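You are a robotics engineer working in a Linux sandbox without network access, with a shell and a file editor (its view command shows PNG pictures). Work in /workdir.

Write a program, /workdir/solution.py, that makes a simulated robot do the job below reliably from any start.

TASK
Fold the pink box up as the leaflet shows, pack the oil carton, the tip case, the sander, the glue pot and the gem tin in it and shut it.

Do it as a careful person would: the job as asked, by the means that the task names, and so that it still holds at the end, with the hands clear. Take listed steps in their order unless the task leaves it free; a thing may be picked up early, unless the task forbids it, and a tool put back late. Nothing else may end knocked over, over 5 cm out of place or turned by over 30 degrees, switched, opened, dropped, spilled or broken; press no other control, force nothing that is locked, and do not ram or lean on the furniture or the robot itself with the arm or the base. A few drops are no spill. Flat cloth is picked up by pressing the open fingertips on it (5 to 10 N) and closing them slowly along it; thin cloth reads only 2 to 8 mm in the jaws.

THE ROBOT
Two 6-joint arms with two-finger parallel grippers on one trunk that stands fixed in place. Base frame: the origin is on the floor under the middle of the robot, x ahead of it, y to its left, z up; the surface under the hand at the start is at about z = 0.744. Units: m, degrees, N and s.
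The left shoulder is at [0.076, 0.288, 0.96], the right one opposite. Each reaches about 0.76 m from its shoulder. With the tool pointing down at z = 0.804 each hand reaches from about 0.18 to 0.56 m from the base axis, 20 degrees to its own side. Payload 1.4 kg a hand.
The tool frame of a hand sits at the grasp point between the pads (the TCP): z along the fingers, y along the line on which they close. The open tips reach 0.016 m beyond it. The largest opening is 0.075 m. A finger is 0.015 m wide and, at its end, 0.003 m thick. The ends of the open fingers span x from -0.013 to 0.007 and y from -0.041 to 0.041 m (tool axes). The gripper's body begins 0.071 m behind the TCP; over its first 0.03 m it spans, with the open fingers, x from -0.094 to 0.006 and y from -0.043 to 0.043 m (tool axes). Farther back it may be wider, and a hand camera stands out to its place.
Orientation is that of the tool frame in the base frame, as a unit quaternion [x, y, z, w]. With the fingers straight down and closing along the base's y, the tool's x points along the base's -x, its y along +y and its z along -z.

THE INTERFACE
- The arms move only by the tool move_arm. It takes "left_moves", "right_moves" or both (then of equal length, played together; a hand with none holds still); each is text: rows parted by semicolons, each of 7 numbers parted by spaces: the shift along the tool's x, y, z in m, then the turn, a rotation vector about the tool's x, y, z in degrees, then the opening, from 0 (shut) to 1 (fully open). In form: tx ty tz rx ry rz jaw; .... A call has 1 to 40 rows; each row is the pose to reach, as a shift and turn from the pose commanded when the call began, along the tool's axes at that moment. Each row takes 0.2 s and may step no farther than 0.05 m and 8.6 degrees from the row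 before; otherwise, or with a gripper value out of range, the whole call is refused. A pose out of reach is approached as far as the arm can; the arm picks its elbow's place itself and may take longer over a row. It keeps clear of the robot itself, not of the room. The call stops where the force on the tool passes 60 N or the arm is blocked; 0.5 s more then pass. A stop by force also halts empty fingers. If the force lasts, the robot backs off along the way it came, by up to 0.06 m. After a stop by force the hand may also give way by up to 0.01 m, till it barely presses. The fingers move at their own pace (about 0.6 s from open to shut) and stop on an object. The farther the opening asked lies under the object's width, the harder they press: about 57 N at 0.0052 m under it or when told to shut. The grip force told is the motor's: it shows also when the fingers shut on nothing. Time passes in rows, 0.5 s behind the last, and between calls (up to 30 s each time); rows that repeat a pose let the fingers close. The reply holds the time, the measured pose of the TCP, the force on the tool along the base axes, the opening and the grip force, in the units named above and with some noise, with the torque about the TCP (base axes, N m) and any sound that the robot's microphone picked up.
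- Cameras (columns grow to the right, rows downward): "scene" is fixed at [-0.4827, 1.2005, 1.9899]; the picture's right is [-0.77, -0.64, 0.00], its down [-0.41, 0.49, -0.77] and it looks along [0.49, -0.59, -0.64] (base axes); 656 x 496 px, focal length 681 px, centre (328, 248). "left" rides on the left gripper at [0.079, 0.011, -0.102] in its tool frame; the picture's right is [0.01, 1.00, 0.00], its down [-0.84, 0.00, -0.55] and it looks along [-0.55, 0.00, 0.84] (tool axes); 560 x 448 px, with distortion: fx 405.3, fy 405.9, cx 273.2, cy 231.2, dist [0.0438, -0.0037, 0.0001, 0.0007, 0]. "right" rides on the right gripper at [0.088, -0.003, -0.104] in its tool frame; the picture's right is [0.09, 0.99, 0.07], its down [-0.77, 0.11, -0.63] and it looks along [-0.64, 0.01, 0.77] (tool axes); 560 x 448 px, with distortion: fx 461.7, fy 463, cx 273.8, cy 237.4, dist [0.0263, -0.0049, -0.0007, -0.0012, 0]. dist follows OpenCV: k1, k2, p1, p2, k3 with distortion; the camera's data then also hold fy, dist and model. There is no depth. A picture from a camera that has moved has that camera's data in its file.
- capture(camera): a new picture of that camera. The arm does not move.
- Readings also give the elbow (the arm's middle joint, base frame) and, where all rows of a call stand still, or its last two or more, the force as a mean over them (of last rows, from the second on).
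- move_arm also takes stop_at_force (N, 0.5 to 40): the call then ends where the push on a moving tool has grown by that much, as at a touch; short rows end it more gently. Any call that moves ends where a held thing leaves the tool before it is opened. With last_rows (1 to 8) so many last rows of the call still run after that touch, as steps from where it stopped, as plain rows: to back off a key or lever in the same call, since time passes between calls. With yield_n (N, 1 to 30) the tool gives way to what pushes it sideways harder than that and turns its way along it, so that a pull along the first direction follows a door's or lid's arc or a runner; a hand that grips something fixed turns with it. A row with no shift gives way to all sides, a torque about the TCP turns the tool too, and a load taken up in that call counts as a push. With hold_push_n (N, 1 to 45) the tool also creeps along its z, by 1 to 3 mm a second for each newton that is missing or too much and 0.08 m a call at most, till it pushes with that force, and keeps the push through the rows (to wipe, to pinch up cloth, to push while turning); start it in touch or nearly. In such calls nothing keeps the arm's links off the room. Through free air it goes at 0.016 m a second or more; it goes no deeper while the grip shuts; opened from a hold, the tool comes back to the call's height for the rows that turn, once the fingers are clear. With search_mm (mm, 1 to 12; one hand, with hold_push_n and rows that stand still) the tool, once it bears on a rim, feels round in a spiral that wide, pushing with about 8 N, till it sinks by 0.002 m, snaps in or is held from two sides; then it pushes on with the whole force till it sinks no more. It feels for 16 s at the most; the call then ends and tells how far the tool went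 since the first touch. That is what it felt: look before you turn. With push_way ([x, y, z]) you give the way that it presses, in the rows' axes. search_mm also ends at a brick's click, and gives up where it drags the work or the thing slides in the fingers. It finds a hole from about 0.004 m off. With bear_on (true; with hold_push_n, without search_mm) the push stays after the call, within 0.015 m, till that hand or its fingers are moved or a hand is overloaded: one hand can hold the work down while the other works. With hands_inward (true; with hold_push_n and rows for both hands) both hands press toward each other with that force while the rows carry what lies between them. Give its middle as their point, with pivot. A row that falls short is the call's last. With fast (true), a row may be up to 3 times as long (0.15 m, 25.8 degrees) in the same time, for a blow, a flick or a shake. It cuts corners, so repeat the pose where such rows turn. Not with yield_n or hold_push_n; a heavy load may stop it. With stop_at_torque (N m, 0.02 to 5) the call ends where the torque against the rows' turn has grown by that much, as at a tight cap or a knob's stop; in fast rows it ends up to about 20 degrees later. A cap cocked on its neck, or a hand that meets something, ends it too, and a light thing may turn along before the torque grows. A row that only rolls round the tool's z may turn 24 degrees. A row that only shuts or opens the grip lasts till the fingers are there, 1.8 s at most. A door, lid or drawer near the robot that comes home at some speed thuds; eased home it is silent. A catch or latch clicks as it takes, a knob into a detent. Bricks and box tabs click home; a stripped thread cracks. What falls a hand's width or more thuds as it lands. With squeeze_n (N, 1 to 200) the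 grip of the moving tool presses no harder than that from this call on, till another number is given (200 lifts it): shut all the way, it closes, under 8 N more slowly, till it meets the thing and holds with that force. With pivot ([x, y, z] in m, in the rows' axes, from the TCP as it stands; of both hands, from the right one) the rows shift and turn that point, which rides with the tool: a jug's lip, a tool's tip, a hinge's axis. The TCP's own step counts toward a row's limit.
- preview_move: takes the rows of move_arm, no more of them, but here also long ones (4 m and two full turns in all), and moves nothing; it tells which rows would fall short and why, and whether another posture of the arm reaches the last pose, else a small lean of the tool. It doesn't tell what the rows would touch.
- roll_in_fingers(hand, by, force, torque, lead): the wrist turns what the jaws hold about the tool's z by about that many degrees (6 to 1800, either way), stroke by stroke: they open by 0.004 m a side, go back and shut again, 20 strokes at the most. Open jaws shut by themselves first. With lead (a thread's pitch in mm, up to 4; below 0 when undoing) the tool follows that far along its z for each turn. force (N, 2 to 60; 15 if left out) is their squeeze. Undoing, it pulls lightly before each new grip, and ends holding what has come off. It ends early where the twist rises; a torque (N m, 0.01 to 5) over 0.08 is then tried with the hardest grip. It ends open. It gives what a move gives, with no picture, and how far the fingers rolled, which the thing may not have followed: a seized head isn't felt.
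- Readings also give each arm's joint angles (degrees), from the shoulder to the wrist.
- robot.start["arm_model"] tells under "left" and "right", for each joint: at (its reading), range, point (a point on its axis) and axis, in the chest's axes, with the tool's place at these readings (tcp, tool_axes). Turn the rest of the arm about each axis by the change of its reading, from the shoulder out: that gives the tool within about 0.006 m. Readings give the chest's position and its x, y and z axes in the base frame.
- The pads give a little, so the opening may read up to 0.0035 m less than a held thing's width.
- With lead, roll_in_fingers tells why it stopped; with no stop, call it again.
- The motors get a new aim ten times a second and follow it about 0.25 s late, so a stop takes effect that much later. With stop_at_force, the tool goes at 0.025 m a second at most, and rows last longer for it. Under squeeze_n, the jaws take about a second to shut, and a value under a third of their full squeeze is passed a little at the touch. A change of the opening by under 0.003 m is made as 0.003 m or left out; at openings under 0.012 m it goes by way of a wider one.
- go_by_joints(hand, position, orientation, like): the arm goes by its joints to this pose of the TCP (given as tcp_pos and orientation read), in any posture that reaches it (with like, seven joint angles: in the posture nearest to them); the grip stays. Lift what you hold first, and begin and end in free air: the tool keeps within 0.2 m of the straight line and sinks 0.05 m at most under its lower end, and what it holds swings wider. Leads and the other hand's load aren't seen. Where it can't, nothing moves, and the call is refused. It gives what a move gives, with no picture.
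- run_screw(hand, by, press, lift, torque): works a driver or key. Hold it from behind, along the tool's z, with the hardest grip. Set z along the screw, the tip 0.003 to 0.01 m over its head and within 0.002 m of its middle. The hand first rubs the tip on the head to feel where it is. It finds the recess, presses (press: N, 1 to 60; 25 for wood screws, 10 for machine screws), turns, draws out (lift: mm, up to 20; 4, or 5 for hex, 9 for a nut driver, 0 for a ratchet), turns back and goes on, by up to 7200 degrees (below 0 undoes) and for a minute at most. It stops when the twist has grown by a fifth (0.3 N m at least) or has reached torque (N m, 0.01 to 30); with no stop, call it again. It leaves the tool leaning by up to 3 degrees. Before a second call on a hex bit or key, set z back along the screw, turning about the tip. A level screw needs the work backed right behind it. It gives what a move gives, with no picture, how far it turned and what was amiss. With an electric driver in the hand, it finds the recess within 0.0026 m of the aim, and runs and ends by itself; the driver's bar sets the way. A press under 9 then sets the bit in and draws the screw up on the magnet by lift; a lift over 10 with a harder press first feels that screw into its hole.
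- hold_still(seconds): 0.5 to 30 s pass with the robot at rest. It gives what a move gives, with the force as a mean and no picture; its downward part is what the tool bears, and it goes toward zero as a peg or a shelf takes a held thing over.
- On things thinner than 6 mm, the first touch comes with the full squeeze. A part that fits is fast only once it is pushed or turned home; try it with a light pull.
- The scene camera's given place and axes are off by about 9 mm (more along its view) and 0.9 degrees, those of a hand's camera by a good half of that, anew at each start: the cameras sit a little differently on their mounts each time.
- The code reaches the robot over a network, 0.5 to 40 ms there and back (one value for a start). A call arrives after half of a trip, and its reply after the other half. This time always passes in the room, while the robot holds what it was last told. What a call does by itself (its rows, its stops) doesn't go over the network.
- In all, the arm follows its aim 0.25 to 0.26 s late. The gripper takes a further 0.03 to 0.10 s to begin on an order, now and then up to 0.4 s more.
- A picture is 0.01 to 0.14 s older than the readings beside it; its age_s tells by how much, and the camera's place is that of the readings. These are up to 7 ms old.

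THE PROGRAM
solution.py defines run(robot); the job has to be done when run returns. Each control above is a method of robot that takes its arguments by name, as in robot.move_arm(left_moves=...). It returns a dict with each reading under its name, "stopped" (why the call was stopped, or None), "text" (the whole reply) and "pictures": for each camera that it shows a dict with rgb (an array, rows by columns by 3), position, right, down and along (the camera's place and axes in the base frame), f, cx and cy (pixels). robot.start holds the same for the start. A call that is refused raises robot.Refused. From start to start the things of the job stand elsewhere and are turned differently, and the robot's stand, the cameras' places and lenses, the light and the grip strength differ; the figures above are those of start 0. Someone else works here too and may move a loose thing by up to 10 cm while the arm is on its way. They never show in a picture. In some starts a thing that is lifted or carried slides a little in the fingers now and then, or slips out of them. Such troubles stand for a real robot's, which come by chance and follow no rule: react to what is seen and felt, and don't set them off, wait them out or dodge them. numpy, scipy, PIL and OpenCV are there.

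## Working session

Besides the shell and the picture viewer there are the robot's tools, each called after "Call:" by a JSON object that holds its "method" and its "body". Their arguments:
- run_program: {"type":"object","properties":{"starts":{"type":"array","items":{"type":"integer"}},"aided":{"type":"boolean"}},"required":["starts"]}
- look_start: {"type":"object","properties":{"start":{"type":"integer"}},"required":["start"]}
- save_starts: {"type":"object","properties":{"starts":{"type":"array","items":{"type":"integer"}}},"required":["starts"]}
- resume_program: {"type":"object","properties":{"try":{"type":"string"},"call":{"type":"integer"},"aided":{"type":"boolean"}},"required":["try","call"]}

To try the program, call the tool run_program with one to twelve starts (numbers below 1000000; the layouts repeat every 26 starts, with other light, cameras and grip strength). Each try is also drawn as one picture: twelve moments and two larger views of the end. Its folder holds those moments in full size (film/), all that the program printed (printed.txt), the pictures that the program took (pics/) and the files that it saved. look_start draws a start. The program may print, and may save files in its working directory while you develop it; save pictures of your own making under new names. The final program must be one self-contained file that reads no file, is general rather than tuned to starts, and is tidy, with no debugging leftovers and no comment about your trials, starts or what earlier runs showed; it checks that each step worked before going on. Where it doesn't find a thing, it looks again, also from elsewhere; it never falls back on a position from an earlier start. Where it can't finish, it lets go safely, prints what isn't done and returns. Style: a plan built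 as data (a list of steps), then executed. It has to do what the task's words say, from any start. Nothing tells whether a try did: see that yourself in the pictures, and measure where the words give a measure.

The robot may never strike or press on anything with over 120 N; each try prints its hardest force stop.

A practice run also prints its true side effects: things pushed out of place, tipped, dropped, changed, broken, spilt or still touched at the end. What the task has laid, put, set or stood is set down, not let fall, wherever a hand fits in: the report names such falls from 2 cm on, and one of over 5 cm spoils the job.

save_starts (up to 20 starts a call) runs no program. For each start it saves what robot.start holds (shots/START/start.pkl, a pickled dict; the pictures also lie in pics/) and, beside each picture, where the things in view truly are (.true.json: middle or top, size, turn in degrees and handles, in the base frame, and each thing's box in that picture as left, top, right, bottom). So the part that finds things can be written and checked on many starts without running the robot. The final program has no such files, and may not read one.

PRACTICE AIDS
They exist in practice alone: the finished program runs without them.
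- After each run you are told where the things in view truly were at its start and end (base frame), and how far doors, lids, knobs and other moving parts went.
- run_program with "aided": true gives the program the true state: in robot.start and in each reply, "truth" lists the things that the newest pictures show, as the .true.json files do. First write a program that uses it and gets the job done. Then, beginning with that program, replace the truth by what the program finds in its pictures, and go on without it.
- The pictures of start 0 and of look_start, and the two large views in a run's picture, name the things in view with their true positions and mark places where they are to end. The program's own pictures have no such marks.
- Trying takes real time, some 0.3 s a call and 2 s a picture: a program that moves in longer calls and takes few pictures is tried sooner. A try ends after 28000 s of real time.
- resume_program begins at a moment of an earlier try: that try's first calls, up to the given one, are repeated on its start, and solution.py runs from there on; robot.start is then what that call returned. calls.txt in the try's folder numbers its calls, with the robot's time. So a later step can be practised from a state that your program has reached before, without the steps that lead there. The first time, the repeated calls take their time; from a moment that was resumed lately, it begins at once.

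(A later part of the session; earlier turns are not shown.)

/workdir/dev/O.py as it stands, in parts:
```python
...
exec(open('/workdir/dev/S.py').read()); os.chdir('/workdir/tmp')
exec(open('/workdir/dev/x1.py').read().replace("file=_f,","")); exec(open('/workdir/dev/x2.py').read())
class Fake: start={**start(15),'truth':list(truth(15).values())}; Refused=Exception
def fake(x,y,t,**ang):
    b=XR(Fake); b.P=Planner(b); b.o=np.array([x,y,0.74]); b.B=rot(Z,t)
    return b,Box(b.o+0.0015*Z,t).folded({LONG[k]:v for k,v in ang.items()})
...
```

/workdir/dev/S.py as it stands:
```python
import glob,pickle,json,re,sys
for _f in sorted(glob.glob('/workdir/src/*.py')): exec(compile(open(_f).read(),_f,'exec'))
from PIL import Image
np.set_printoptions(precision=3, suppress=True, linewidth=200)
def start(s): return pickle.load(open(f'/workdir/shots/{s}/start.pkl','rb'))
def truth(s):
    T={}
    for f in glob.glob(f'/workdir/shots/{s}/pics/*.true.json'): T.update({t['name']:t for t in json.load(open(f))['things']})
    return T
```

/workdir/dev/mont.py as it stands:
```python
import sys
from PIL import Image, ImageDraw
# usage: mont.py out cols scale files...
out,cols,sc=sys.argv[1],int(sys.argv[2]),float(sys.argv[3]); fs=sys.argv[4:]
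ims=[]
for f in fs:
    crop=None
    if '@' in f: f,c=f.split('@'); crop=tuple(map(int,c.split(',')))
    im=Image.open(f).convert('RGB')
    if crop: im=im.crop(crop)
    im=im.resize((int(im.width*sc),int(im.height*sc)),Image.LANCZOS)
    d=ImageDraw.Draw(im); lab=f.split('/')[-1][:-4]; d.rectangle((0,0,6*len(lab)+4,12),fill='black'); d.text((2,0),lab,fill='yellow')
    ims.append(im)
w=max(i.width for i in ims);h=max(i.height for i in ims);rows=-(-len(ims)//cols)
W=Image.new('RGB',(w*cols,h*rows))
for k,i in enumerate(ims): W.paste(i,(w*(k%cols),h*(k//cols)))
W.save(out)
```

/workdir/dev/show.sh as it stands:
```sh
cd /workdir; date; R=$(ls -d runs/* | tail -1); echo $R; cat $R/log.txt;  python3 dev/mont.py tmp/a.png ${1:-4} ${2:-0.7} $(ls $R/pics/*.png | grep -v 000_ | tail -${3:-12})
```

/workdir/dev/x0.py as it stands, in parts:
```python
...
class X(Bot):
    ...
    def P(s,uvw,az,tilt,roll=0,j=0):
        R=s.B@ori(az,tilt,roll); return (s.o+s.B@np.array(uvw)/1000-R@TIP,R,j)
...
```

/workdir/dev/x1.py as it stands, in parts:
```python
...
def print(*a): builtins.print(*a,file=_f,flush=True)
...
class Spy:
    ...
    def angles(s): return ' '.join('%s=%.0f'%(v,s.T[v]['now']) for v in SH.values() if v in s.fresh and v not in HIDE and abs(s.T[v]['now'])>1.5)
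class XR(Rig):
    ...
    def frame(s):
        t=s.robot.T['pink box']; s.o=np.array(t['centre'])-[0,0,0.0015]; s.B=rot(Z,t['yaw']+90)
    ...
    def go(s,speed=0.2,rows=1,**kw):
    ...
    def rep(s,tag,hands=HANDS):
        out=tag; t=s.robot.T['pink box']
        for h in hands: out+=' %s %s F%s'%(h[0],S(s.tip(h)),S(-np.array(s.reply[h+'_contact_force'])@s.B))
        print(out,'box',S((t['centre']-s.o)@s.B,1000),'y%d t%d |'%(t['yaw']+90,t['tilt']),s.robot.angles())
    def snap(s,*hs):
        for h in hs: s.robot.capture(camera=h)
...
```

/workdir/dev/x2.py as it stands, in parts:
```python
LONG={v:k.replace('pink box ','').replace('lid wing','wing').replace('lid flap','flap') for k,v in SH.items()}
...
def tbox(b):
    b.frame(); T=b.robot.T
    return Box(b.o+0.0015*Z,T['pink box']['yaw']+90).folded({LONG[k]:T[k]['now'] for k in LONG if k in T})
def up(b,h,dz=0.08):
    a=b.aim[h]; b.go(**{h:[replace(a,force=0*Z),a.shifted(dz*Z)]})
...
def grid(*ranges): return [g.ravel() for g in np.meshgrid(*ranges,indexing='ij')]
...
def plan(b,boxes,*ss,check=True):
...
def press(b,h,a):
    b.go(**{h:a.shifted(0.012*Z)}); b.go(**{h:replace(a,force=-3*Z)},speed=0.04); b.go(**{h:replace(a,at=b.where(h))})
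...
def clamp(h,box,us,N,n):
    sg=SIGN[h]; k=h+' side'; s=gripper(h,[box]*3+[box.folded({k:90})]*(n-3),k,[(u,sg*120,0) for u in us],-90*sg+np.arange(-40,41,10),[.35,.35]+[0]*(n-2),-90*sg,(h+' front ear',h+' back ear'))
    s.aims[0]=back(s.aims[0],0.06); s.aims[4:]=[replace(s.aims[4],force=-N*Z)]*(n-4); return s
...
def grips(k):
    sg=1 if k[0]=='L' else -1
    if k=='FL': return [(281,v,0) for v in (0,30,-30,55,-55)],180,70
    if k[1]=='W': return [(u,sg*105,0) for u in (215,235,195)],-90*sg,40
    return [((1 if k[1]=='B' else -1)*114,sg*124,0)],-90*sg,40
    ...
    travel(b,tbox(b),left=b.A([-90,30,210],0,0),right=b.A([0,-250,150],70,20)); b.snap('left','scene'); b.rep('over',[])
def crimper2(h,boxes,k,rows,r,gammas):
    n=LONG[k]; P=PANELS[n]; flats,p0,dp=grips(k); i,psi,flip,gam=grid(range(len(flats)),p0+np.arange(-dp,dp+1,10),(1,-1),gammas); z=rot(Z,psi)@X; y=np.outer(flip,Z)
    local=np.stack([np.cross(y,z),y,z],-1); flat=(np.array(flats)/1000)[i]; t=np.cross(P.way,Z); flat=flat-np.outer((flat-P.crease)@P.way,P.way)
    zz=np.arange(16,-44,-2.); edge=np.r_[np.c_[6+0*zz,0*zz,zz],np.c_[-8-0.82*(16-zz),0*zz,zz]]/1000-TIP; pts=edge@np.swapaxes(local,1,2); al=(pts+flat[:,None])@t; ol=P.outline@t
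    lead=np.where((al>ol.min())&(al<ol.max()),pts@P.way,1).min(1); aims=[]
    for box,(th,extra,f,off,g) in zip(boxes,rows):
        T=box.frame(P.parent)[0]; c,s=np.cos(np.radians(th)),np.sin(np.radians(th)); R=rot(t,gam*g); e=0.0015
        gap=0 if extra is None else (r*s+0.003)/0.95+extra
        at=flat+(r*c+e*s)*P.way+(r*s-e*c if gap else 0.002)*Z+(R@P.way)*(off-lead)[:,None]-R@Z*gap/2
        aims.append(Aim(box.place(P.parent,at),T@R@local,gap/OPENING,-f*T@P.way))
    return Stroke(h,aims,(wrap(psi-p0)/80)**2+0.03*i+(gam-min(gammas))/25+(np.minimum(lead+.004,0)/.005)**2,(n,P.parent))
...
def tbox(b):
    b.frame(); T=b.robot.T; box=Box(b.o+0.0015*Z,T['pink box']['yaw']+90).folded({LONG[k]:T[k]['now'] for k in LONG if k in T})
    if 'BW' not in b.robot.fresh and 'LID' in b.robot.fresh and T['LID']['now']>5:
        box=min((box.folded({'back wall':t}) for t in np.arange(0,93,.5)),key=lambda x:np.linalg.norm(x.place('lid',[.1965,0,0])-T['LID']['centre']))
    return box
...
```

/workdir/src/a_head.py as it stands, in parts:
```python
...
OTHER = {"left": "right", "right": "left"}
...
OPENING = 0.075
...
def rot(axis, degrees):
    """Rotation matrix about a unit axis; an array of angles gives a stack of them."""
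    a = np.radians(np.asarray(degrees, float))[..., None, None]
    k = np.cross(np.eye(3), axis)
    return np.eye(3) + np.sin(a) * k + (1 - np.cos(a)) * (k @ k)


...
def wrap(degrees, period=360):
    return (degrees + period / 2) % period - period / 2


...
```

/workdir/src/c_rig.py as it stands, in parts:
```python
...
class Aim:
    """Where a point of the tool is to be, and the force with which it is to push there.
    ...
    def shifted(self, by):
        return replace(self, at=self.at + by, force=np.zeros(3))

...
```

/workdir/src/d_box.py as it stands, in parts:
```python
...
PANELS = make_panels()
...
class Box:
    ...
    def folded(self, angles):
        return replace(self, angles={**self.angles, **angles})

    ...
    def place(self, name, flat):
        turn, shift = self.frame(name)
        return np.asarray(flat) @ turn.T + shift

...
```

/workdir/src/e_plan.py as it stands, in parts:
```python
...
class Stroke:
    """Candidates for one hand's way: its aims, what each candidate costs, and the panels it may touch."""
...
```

Call:
{"method": "resume_program", "body": {"try": "065_start15", "call": 454, "aided": true}}

```text
start 15: the program ran to its end; ended at 702 s after 24 calls; force stops 0; side effects: none; picture: runs/067_start15/film.png
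truly, at the start (base frame, m): pink box middle [0.407, 0.054, 0.741], turned -92.0 degrees; oil carton middle [0.534, -0.373, 0.757], turned 80.0 degrees; pink box inside top [0.409, 0.054, 0.742], turned -92.0 degrees; tip case middle [0.472, -0.321, 0.756], turned 96.0 degrees; sander middle [0.426, -0.288, 0.757], turned 80.0 degrees; glue pot middle [0.368, -0.253, 0.757], turned 171.0 degrees; gem tin middle [0.367, -0.18, 0.758], turned -13.0 degrees; pink box wall top middle [0.279, 0.059, 0.741], turned to -0.0 degrees (shut 90.0, open 0.0); pink box inner wall middle [0.252, 0.06, 0.741], turned to 0.0 degrees (shut 90.0, open 0.0); pink box front wall middle [0.307, 0.058, 0.741], turned to -0.0 degrees (shut 90.0, open 0.0); pink box right front ear middle [0.301, -0.063, 0.741], turned to -0.0 degrees (shut 90.0, open 0.0); kit goods board middle [0.444, -0.285, 0.744], turned -131.0 degrees; pink box right side middle [0.403, -0.066, 0.741], turned to 0.0 degrees (shut 90.0, open 0.0); pink box left front ear middle [0.309, 0.178, 0.741], turned to -0.0 degrees (shut 90.0, open 0.0); pink box left side middle [0.412, 0.175, 0.741], turned to 0.0 degrees (shut 90.0, open 0.0); pink box back wall middle [0.508, 0.051, 0.741], turned to -0.0 degrees (shut 90.0, open 0.0)
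truly, at the end (base frame, m): pink box middle [0.391, 0.123, 0.741], turned -88.0 degrees; oil carton middle [0.534, -0.373, 0.757], turned 80.0 degrees; pink box inside top [0.393, 0.123, 0.742], turned -88.0 degrees; tip case middle [0.472, -0.321, 0.756], turned 96.0 degrees; sander middle [0.426, -0.288, 0.757], turned 80.0 degrees; glue pot middle [0.368, -0.253, 0.757], turned 171.0 degrees; gem tin middle [0.367, -0.18, 0.758], turned -13.0 degrees; pink box right side middle [0.395, 0.027, 0.765], turned to 89.7 degrees (shut 90.0, open 0.0); pink box left lid wing middle [0.499, 0.228, 0.846], turned to 62.9 degrees (shut 90.0, open 0.0); pink box right back ear middle [0.465, 0.056, 0.765], turned to 93.3 degrees (shut 90.0, open 0.0); pink box right front ear middle [0.32, 0.053, 0.765], turned to 89.6 degrees (shut 90.0, open 0.0); pink box right lid wing middle [0.504, 0.035, 0.846], turned to 90.4 degrees (shut 90.0, open 0.0); pink box wall top middle [0.318, 0.121, 0.789], turned to 88.3 degrees (shut 90.0, open 0.0); pink box inner wall middle [0.322, 0.121, 0.765], turned to 90.8 degrees (shut 90.0, open 0.0); pink box front wall middle [0.314, 0.12, 0.765], turned to 89.4 degrees (shut 90.0, open 0.0); pink box back wall middle [0.487, 0.127, 0.755], turned to 37.1 degrees (shut 90.0, open 0.0)
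truly, parts that move: pink box wall top turns from 90 (shut) to 0 (open) degrees: -0 at the start, -0 to 88.3 on the way, 88.3 at the end; pink box inner wall turns from 90 (shut) to 0 (open) degrees: 0 at the start, 0 to 90.8 on the way, 90.8 at the end; pink box front wall turns from 90 (shut) to 0 (open) degrees: -0 at the start, -0 to 89.4 on the way, 89.4 at the end; pink box right front ear turns from 90 (shut) to 0 (open) degrees: -0 at the start, -0 to 89.6 on the way, 89.6 at the end; pink box right side turns from 90 (shut) to 0 (open) degrees: 0 at the start, 0 to 89.7 on the way, 89.7 at the end; pink box left front ear turns from 90 (shut) to 0 (open) degrees: -0 at the start, -0 to -0 on the way, -0 at the end; pink box left side turns from 90 (shut) to 0 (open) degrees: 0 at the start, 0 to 91 on the way, 91 at the end; pink box back wall turns from 90 (shut) to 0 (open) degrees: -0 at the start, -0 to 51.7 on the way, 37.1 at the end
```

```bash
cd /workdir && bash dev/show.sh 7 0.42 28
```

```text
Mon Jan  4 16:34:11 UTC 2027
runs/067_start15
  fit 39,41 2.4
plan 1.59 (2.3s) l at 124,123,101 z -0.0,-0.8,-0.6 x 0.2,-0.6,0.8 r at 0,-60,3 z 0.0,0.0,-1.0 x 0.5,-0.9,0.0
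push g48 l 113,99,107 F-2,-2,1 box 0,0,1 y6 t0 | BW=47 LID=48 LW=66
push g48 l 116,96,109 F-8,-7,2 box 1,-1,1 y6 t0 | BW=48 LID=48 LW=67
push g44 l 119,84,111 F-5,-6,0 box 5,-6,1 y2 t0 | BW=50 LID=48 LW=70
push g27 l 116,80,114 F-5,-5,0 box 6,-6,1 y2 t0 | BW=50 LID=49 LW=65
push g18 l 113,80,110 F0,-3,-1 box 6,-6,1 y2 t0 | BW=49 LID=49 LW=63
pinch 0.0000 l 116,73,103 F2,-0,-1 box 6,-6,1 y2 t0 | BW=46 LID=48 LW=63
rest box 5,-7,1 y2 t0 | BW=37 LID=44 LW=63
plan 12.39 (2.2s) l at 125,123,100 z -0.1,-0.8,-0.6 x 0.1,-0.6,0.8 r at -40,-0,3 z 0.2,0.0,-1.0 x -1.0,0.0,-0.2
n
    try: _run(robot)
         ~~~~^^^^^^^
  File "solution.py", line 841, in run
    crimp2(b,'LW','left',3,fwd=.009) or crimp2(b,'LW','left',3,fwd=.016)
                                        ~~~~~~^^^^^^^^^^^^^^^^^^^^^^^^^^
  File "solution.py", line 818, in crimp2
    A,H=plan(b,boxes,s,floorhold(o,box,len(boxes),22),check=check)
        ~~~~^^^^^^^^^^^^^^^^^^^^^^^^^^^^^^^^^^^^^^^^^^^^^^^^^^^^^^
  File "solution.py", line 621, in plan
    raise Failed('no plan')
<run_path>.Failed: no plan
```

```bash
cd /workdir && python3 dev/mont.py tmp/a.png 4 0.7 $(ls runs/067_start15/pics/*_left.png | sed -n '2,5p')
```

```text
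(no output)
```

View /workdir/tmp/a.png

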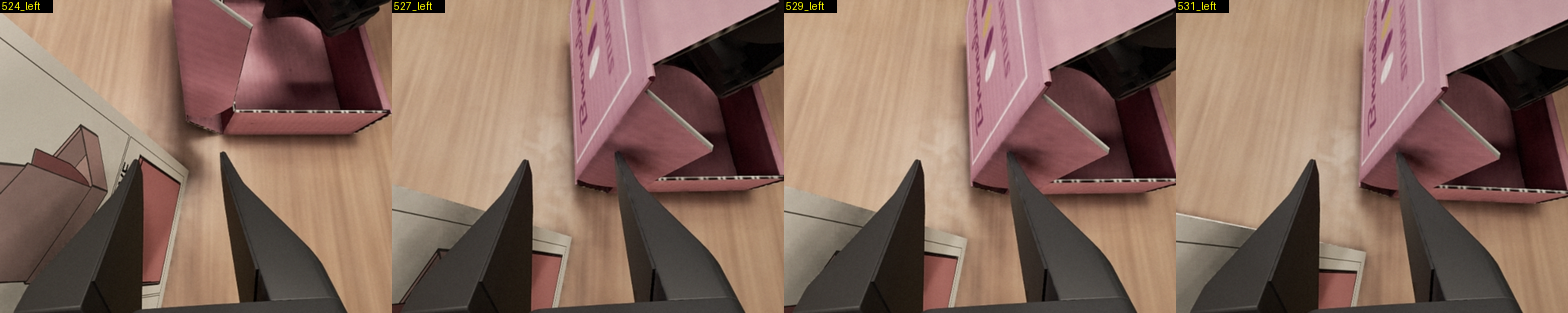

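```bash
cd /workdir
python3 - <<'EOF'
s=open('dev/x2.py').read()
i=s.index('def crimper2'); j=s.index('SEED={}')
s=s[:i]+'''def crimper3(h,boxes,k,rows,r,gammas):
    n=LONG[k]; P=PANELS[n]; flats,p0,dp=grips(k); i,psi,flip,gam=grid(range(len(flats)),p0+np.arange(-60,61,10),(1,-1),gammas); z=rot(Z,psi)@X; y=np.outer(flip,Z)
    local=np.stack([np.cross(y,z),y,z],-1); flat=(np.array(flats)/1000)[i]; t=np.cross(P.way,Z); flat=flat-np.outer((flat-P.crease)@P.way,P.way); aims=[]
    for box,(th,g,fore,aft,f) in zip(boxes,rows):
        T=box.frame(P.parent)[0]; c,s=np.cos(np.radians(th)),np.sin(np.radians(th)); R=rot(t,gam*g); e=0.0015; C=R@Z
        gap=(r*s-e*c+e)/C[:,2]; jaw=0 if fore is None else min(gap.mean()+fore+aft,OPENING)
        at=flat+(r*c+e*s)*P.way+(r*s-e*c)*Z-C*(gap/2+(aft-fore)/2)[:,None] if jaw else flat-0.022*P.way+0.002*Z
        aims.append(Aim(box.place(P.parent,at),T@R@local,jaw/OPENING,-f*T@P.way))
    return Stroke(h,aims,(wrap(psi-p0)/80)**2+0.03*i+(gam-min(gammas))/25,(n,P.parent))
def crimp3(b,k,h,hold=0,box=None,check=True,total=112,hd=floorhold):
    o=OTHER[h]; box=box or tbox(b); n=LONG[k]; a0=box.angles[n]; r=0.034
    rows=[(80,.6,.02,.02,0),(80,.7,.02,.02,0),(76,1,.02,0,0),(76,1,0,0,0),(92,.85,0,0,2),(108,.6,0,0,3),(125,.3,0,0,3),(168,.1,None,0,0),(125,0,.005,.005,0),(100,0,.01,.005,0),(90,0,.01,.02,0),(90,0,.01,.02,0)]
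    bw,l=box.angles['back wall'],box.angles['lid']; d=(total-bw-l)/2
    boxes=[box.folded({n:a0 if i<3 else x[0],'back wall':bw+d*s,'lid':l+d*s}) for i,(x,s) in enumerate(zip(rows,(0,0,1,1,1,1,.8,.5,.2,0,0,0)))]
    s=crimper3(h,boxes,k,rows,r,(-38,-32))
    for i in (0,-1): s.aims[i]=s.aims[i].shifted(0.04*boxes[i].frame('lid')[0]@PANELS[n].way)
    A,H=plan(b,boxes,s,hd(o,box,len(boxes),15),check=check)
    if not check: return
    if hd is floorhold: press(b,o,H[1])
    else: b.go(**{o:H[1:5]},speed=0.08,rows=4)
    b.snap(h)
    for a in A[1:7]: b.go(**{h:a},speed=0.05,rows=3); b.snap(h); b.rep('push g%.0f'%(1000*b.gap(h)),[h])
    b.go(**{h:A[7]},rows=4+5*hold); b.rep('pinch %.4f'%b.gap(h),[h]); ok=b.gap(h)>.0035; b.go(**{h:A[8]},rows=2); b.go(**{h:A[9:]},speed=0.08)
    if hd is floorhold: up(b,o,0.07)
    else: b.go(**{o:H[2::-1]},speed=0.08,rows=3)
    b.snap('scene'); b.rep('rest',[]); return ok
def sidehold(o,box,n,N): return clamp(o,box,(0,-25,25),N,n)
'''+s[j:]
open('dev/x2.py','w').write(s)
EOF
cat > tmp/o3.py <<'EOF'
exec(open('/workdir/dev/O.py').read())
LIM=1000
F=dict(LS=90,RS=90,LFE=90,RFE=90,LBE=90,RBE=90,FW=90,WT=90,IW=90)
b,box=fake(.385,.129,6,**F,BW=38,LID=43)
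for k,h in (('RW','right'),('LW','left'),('FL','left'),('FL','right')):
    for hd in (floorhold,sidehold):
        builtins.print(k,hd.__name__,end=' '); crimp3(b,k,h,box=box.folded({LONG[k]:63}),check=False,hd=hd,total=110)
    box=box.folded({LONG[k]:90})
EOF
python3 tmp/o3.py
```

```text
RW floorhold plan 102.74 (1.9s) r at 110,-92,103 z -0.4,0.6,-0.7 x -0.3,0.7,0.7 l at 40,30,3 z 0.5,0.0,-0.9 x -0.0,1.0,-0.0
    right room -64 J0 @1 clear 9 ball9 @7 body 69 @6
    left room 45 J3 @1 clear 19 ball30 @1 body 81 @1
    gap 32 @5
RW sidehold plan 102.85 (0.3s) r at 110,-92,103 z -0.4,0.6,-0.7 x -0.3,0.7,0.7 l at 0,96,25 z 0.5,0.1,-0.9 x -0.9,-0.1,-0.5
    right room -64 J0 @1 clear 9 ball9 @7 body 69 @6
    left room 31 J3 @0 clear 18 ball9 @2 body 39 @0
    gap 109 @5
LW floorhold plan 13.46 (1.7s) l at 110,92,103 z -0.3,-0.5,-0.8 x -0.2,-0.8,0.5 r at 40,-60,3 z 0.6,0.0,-0.8 x -0.0,-1.0,-0.0
    left room -4 J4 @1 clear 1 ball22 @7 body 73 @11
    right room 46 J0 @0 clear 19 ball27 @1 body 44 @0
    gap 36 @5
LW sidehold plan 13.58 (0.4s) l at 110,92,103 z -0.3,-0.5,-0.8 x -0.2,-0.8,0.5 r at -25,-96,25 z 0.5,0.1,-0.9 x -0.9,-0.1,-0.5
    left room -4 J4 @1 clear 1 ball22 @7 body 73 @11
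    right room 63 J4 @0 clear 15 ball12 @2 body 34 @0
    gap 75 @5
FL floorhold plan 15.15 (1.6s) l at 122,-30,175 z -0.2,-0.9,-0.4 x 0.5,-0.5,0.7 r at 40,-30,3 z 0.6,0.5,-0.6 x 0.2,-0.8,-0.5
    left room 4 J4 @0 clear -31 ball32 @7 body 77 @10
    right room 58 J4 @1 clear 10 ball35 @1 body 53 @0
    gap 24 @2
FL sidehold plan 14.97 (0.4s) l at 122,-30,175 z -0.2,-0.9,-0.4 x 0.5,-0.5,0.7 r at -25,-96,25 z 0.5,0.1,-0.9 x -0.9,-0.1,-0.5
    left room 4 J4 @0 clear -31 ball32 @7 body 77 @10
    right room 63 J4 @0 clear 15 ball12 @2 body 34 @0
    gap 29 @2
FL floorhold plan 66.09 (2.0s) r at 122,-55,175 z -0.3,0.8,-0.4 x 0.4,0.5,0.7 l at 0,0,3 z 0.6,0.0,-0.8 x -0.8,0.0,-0.6
    right room -30 J0 @0 clear -6 ball18 @6 body 69 @7
    left room 36 J3 @1 clear 10 ball26 @1 body 70 @0
    gap 19 @2
FL sidehold plan 66.16 (0.5s) r at 122,-55,175 z -0.3,0.8,-0.4 x 0.4,0.5,0.7 l at -25,97,25 z 0.5,0.1,-0.9 x -0.9,-0.1,-0.5
    right room -30 J0 @0 clear -6 ball18 @6 body 69 @7
    left room 26 J3 @0 clear 14 ball37 @0 body 14 @0
    gap 103 @2
```

```bash
cd /workdir && cat dev/L0.py dev/mont.py; cat start0/pics/000_left.json; python3 - <<'EOF'
import pickle
L=pickle.load(open('/workdir/runs/005_start15/log.pkl','rb')); print(len(L),L[0].keys(),{k:(v if k!='rgb' else v.shape) for k,v in L[0]['pic'].items()})
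EOF
ls runs/067_start15 runs/067_start15/pics | head -30
```

```text
import numpy as np, cv2, json, pickle, time
from scipy.spatial.transform import Rotation as Rot, Slerp
from PIL import Image
np.set_printoptions(precision=4, suppress=True, linewidth=200)
DOWN = np.array([[-1.,0,0],[0,1,0],[0,0,-1]])
def rot(axis, deg):
    a = {'x':[1,0,0],'y':[0,1,0],'z':[0,0,1]}.get(axis) if isinstance(axis,str) else axis
    a = np.asarray(a,float)
    return Rot.from_rotvec(a/np.linalg.norm(a)*np.radians(deg)).as_matrix()
class Bot:
    def __init__(s, robot):
        s.r = robot; s.last = robot.start
        s.cmd = {h:[np.array(s.last[h+'_tcp_pos']), Rot.from_quat(s.last[h+'_orientation']).as_matrix(), min(1,s.last[h+'_gripper_width']/0.075)] for h in ('left','right')}
    def pose(s,h):
        return np.array(s.last[h+'_tcp_pos']), Rot.from_quat(s.last[h+'_orientation']).as_matrix()
    def move(s, step=0.04, ang=8, nmin=1, **kw):
        tg = {h:kw.pop(h) for h in ('left','right') if h in kw}
        n = nmin
        for h,(p,R,j) in tg.items():
            p0,R0,j0 = s.cmd[h]
            n = max(n, int(np.ceil(np.linalg.norm(np.array(p)-p0)/step)), int(np.ceil(np.degrees(Rot.from_matrix(R0.T@R).magnitude())/ang)))
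        paths = {}
        for h,(p,R,j) in tg.items():
            p0,R0,j0 = s.cmd[h]; rv = Rot.from_matrix(R0.T@R).as_rotvec()
            paths[h] = [(p0+(np.array(p)-p0)*k/n, R0@Rot.from_rotvec(rv*k/n).as_matrix(), j) for k in range(1,n+1)]
        return s.play(paths, **kw)
    def play(s, paths, **kw):
        n = len(next(iter(paths.values())))
        for i in range(0,n,40):
            a = {}
            for h,P in paths.items():
                p0,R0,_ = s.cmd[h]
                a[h+'_moves'] = '; '.join(' '.join('%.5f'%v for v in [*(R0.T@(p-p0)), *np.degrees(Rot.from_matrix(R0.T@R).as_rotvec()), j]) for p,R,j in P[i:i+40])
            s.last = s.r.move_arm(**a, **kw)
            for h,P in paths.items(): s.cmd[h] = list(P[i:i+40][-1])
            ex=[l for l in s.last['text'].split('\n') if l.split(':')[0] not in s.r.start and 'joints allow' not in l and 'stops so far' not in l]
            if ex: print('  !!',*ex)
            for h in paths:
                if h+' hand out of reach' in s.last['text']: s.cmd[h][:2] = s.pose(h)
            if s.last['stopped']:
                print('STOPPED', s.last['stopped'])
                for h in paths: s.cmd[h][:2] = s.pose(h)
                break
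        return s.last
class Kin:
    IDX = [0,1,3,4,5,6]
    def __init__(s, start, h):
        m = start['arm_model'][h]; C = np.array(start['chest axes']).T; c = np.array(start['chest position'])
        s.at = np.array(m['at'])[s.IDX]; s.rng = np.array(m['range'])[s.IDX]
        s.pt = np.array(m['point'])[s.IDX]@C.T + c
        ax = np.array(m['axis'])[s.IDX]@C.T; s.ax = ax/np.linalg.norm(ax,axis=1)[:,None]
        s.tcp = C@np.array(m['tcp'])+c; s.R = Rot.from_matrix(C@np.array(m['tool_axes']).T).as_matrix()
        s.K = np.array([np.cross(np.eye(3),a) for a in s.ax]); s.K2 = s.K@s.K
    def fk(s,q,full=False):
        R=np.eye(3); t=np.zeros(3); P=[];A=[]
        d=np.radians(np.asarray(q)-s.at)
        for i in range(6):
            P.append(R@s.pt[i]+t); A.append(R@s.ax[i])
            Ri=np.eye(3)+np.sin(d[i])*s.K[i]+(1-np.cos(d[i]))*s.K2[i]
            t=t+R@(s.pt[i]-Ri@s.pt[i]); R=R@Ri
        p=R@s.tcp+t
        return (p,R@s.R,np.array(P),np.array(A)) if full else (p,R@s.R)
    def ik(s,p,R,q0=None):
        q=np.array(s.at if q0 is None else q0,float)
        for it in range(60):
            pp,RR,P,A=s.fk(q,True)
            e=np.r_[np.asarray(p)-pp,0.2*Rot.from_matrix(R@RR.T).as_rotvec()]
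            if np.linalg.norm(e)<1e-4: break
            J=np.r_[np.cross(A,pp-P).T,0.2*A.T]
            dq=np.degrees(np.linalg.solve(J.T@J+1e-5*np.eye(6),J.T@e))
            q=np.clip(q+dq*min(1,20/np.abs(dq).max()),s.rng[:,0],s.rng[:,1])
        return q,np.linalg.norm(e)
class Cam:
    def __init__(s,pic):
        s.rgb=pic['rgb']; s.p=np.array(pic['position'],float)
        s.R=Rot.from_matrix(np.array([pic['right'],pic['down'],pic['along']]).T).as_matrix()
        s.K=np.array([[pic['f'],0,pic['cx']],[0,pic.get('fy',pic['f']),pic['cy']],[0,0,1.]]); s.d=np.array(pic.get('dist',np.zeros(5)),float)
    def proj(s,P):
        c=(np.asarray(P)-s.p)@s.R; z=np.maximum(c[...,2],1e-3); x=c[...,0]/z; y=c[...,1]/z
        r2=np.minimum(x*x+y*y,2); k1,k2,p1,p2,k3=s.d; g=1+r2*(k1+r2*(k2+r2*k3))
        return np.stack([s.K[0,0]*(x*g+2*p1*x*y+p2*(r2+2*x*x))+s.K[0,2], s.K[1,1]*(y*g+p1*(r2+2*y*y)+2*p2*x*y)+s.K[1,2]],-1)
    def ray(s,px):
        n=cv2.undistortPoints(np.asarray(px,float).reshape(-1,1,2),s.K,s.d).reshape(-1,2)
        return np.c_[n,np.ones(len(n))]@s.R.T
    def on(s,px,z):
        r=s.ray(px); return s.p+r*((z-s.p[2])/r[:,2])[:,None]
def boxframe(truth):
    t=[t for t in truth if t['name']=='pink box'][0]
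    return np.array(t['centre']),rot('z',t['yaw']+90)
def rectify(cam,o,B,res=0.0005,z=0.0015,U=(-0.21,0.33),V=(-0.17,0.17)):
    u,v=np.meshgrid(np.arange(*U,res),np.arange(V[1],V[0],-res))
    px=cam.proj(np.stack([u,v,0*u+z],-1)@B.T+o).astype(np.float32)
    return cv2.remap(cam.rgb,px[...,0],px[...,1],cv2.INTER_CUBIC)
from scipy.optimize import least_squares
from scipy.ndimage import map_coordinates
HALF=[(-179,0),(-179,37),(-182,39),(-182,68),(-179,70),(-179,93),(-131,93),(-131,98.5),(-131,134),(-116,143),(-76,143),(-73,145),(73,145),(76,143),(113,143),(127.5,134),(127.5,98.5),(128,94),(135,107),(150,119),(170,128),(256,128),(268,92),(268,84),(306,74),(306,0)]
SLOT=[(-73.5,36),(-68.5,36),(-68.5,71),(-73.5,71),(-73.5,36)]
def edge_pts(half=None,slot=None,step=4):
    P=[];N=[];I=[];k=0
    for line in (half or HALF,slot or SLOT):
        for a,b in zip(line[:-1],line[1:]):
            a=np.array(a,float);b=np.array(b,float);L=np.linalg.norm(b-a);k+=1
            if L<4.5: continue
            n=max(1,int(L/step)); t=(np.arange(n)+.5)/n; d=(b-a)/L
            for sg in (1,-1):
                P+=list((a+np.outer(t,b-a))*[1,sg]); N+=[np.array([-d[1],d[0]*sg])]*n; I+=[(k-1,x) for x in t]
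    P=np.array(P);N=np.array(N)
    return np.c_[P,np.full(len(P),1.5)]/1000,np.c_[N,np.zeros(len(N))],np.array(I)
def pink(rgb):
    f=rgb.astype(np.float32); return cv2.GaussianBlur((f[...,0]+f[...,2])/2-f[...,1],(0,0),0.8)
def fingers(rgb):
    m=(cv2.GaussianBlur(rgb,(0,0),1).max(2)<95).astype(np.uint8)
    return cv2.dilate(cv2.morphologyEx(m,cv2.MORPH_OPEN,np.ones((11,11))),np.ones((13,13)))
def fit(cam,o,B,E=None):
    P,N,I=E or edge_pts(); P=P@B.T+o; N=N@B.T; F=pink(cam.rgb); M=fingers(cam.rgb); H,W=F.shape
    p0,R0=cam.p.copy(),cam.R.copy(); x=np.zeros(6)
    def setx(x): cam.p=p0+x[:3]; cam.R=Rot.from_rotvec(x[3:]).as_matrix()@R0
    for rad in (40,30,20,12,8,5,4,4):
        a=cam.proj(P); t=cam.proj(P+np.cross([0,0,1],N)*1e-3)-a; n=np.c_[t[:,1],-t[:,0]]; n/=np.linalg.norm(n,axis=1)[:,None]+1e-9
        n*=np.sign(np.sum(n*(cam.proj(P+N*1e-3)-a),1))[:,None]
        ok=(a[:,0]>4)&(a[:,0]<W-5)&(a[:,1]>4)&(a[:,1]<H-5)&(((P-cam.p)@cam.R)[:,2]>0.02)
        s=np.arange(-rad,rad+.1,.5); S=a[:,None]+n[:,None]*s[None,:,None]
        f=map_coordinates(F,[S[...,1],S[...,0]],order=1,mode='nearest'); m=map_coordinates(M,[S[...,1],S[...,0]],order=0,cval=1)
        g=np.zeros_like(f); g[:,3:-3]=f[:,:-6]-f[:,6:]; g[m>0]=0
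        k=np.argmax(g*np.exp(-.5*(s/rad)**2),1); ok&=g[np.arange(len(k)),k]>9
        tgt=(a+n*s[k][:,None])[ok]
        def res(x):
            setx(x); return np.r_[np.sum((cam.proj(P[ok])-tgt)*n[ok],1),x[:3]/0.02,x[3:]/0.1]
        r=least_squares(res,x,loss='cauchy',f_scale=rad/5,x_scale=[.01]*3+[.03]*3); x=r.x; e=res(x)[:-6]
    on=cam.on(tgt,P[0,2])
    return x,e,I[ok],np.sum((on-P[ok])*N[ok],1)*1000,(on-o)@B*1000
def draw(cam,o,B):
    im=cam.rgb.copy()
    for a in cam.proj(edge_pts()[0]@B.T+o):
        if np.abs(a).max()<2000: cv2.circle(im,tuple(np.round(a).astype(int)),1,(0,0,255),-1)
    return im
import sys
from PIL import Image, ImageDraw
# usage: mont.py out cols scale files...
out,cols,sc=sys.argv[1],int(sys.argv[2]),float(sys.argv[3]); fs=sys.argv[4:]
ims=[]
for f in fs:
    crop=None
    if '@' in f: f,c=f.split('@'); crop=tuple(map(int,c.split(',')))
    im=Image.open(f).convert('RGB')
    if crop: im=im.crop(crop)
    im=im.resize((int(im.width*sc),int(im.height*sc)),Image.LANCZOS)
    d=ImageDraw.Draw(im); lab=f.split('/')[-1][:-4]; d.rectangle((0,0,6*len(lab)+4,12),fill='black'); d.text((2,0),lab,fill='yellow')
    ims.append(im)
w=max(i.width for i in ims);h=max(i.height for i in ims);rows=-(-len(ims)//cols)
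W=Image.new('RGB',(w*cols,h*rows))
for k,i in enumerate(ims): W.paste(i,(w*(k%cols),h*(k//cols)))
W.save(out)
{"position": [0.2445, 0.0897, 1.0596], "right": [-0.0022, 1.0, -0.0096], "down": [0.8369, 0.0072, 0.5473], "along": [0.5473, -0.0068, -0.8369], "f": 405.3, "cx": 273.2, "cy": 231.2, "fy": 405.9, "dist": [0.0438, -0.0037, 0.0001, 0.0007, 0], "model": "radial", "age_s": 0.028}19 dict_keys(['h', 'pic', 'truth', 'read', 'cmd']) {'position': array([-0.1643,  1.0701,  1.5671]), 'right': array([-0.8459, -0.5334,  0.    ]), 'down': array([-0.2943,  0.4667, -0.834 ]), 'along': array([ 0.4449, -0.7055, -0.5518]), 'f': 681.4, 'cx': 328.0, 'cy': 248.0, 'age_s': 0.067, 'rgb': (496, 656, 3)}
runs/067_start15:
calls.txt
film
film.png
log.txt
pics
printed.txt
solution.py

runs/067_start15/pics:
516_scene.json
516_scene.png
517_scene.json
517_scene.png
518_left.json
518_left.png
524_left.json
524_left.png
527_left.json
527_left.png
529_left.json
529_left.png
531_left.json
531_left.png
533_left.json
533_left.png
535_left.json
535_left.png
540_scene.json
540_scene.png
```

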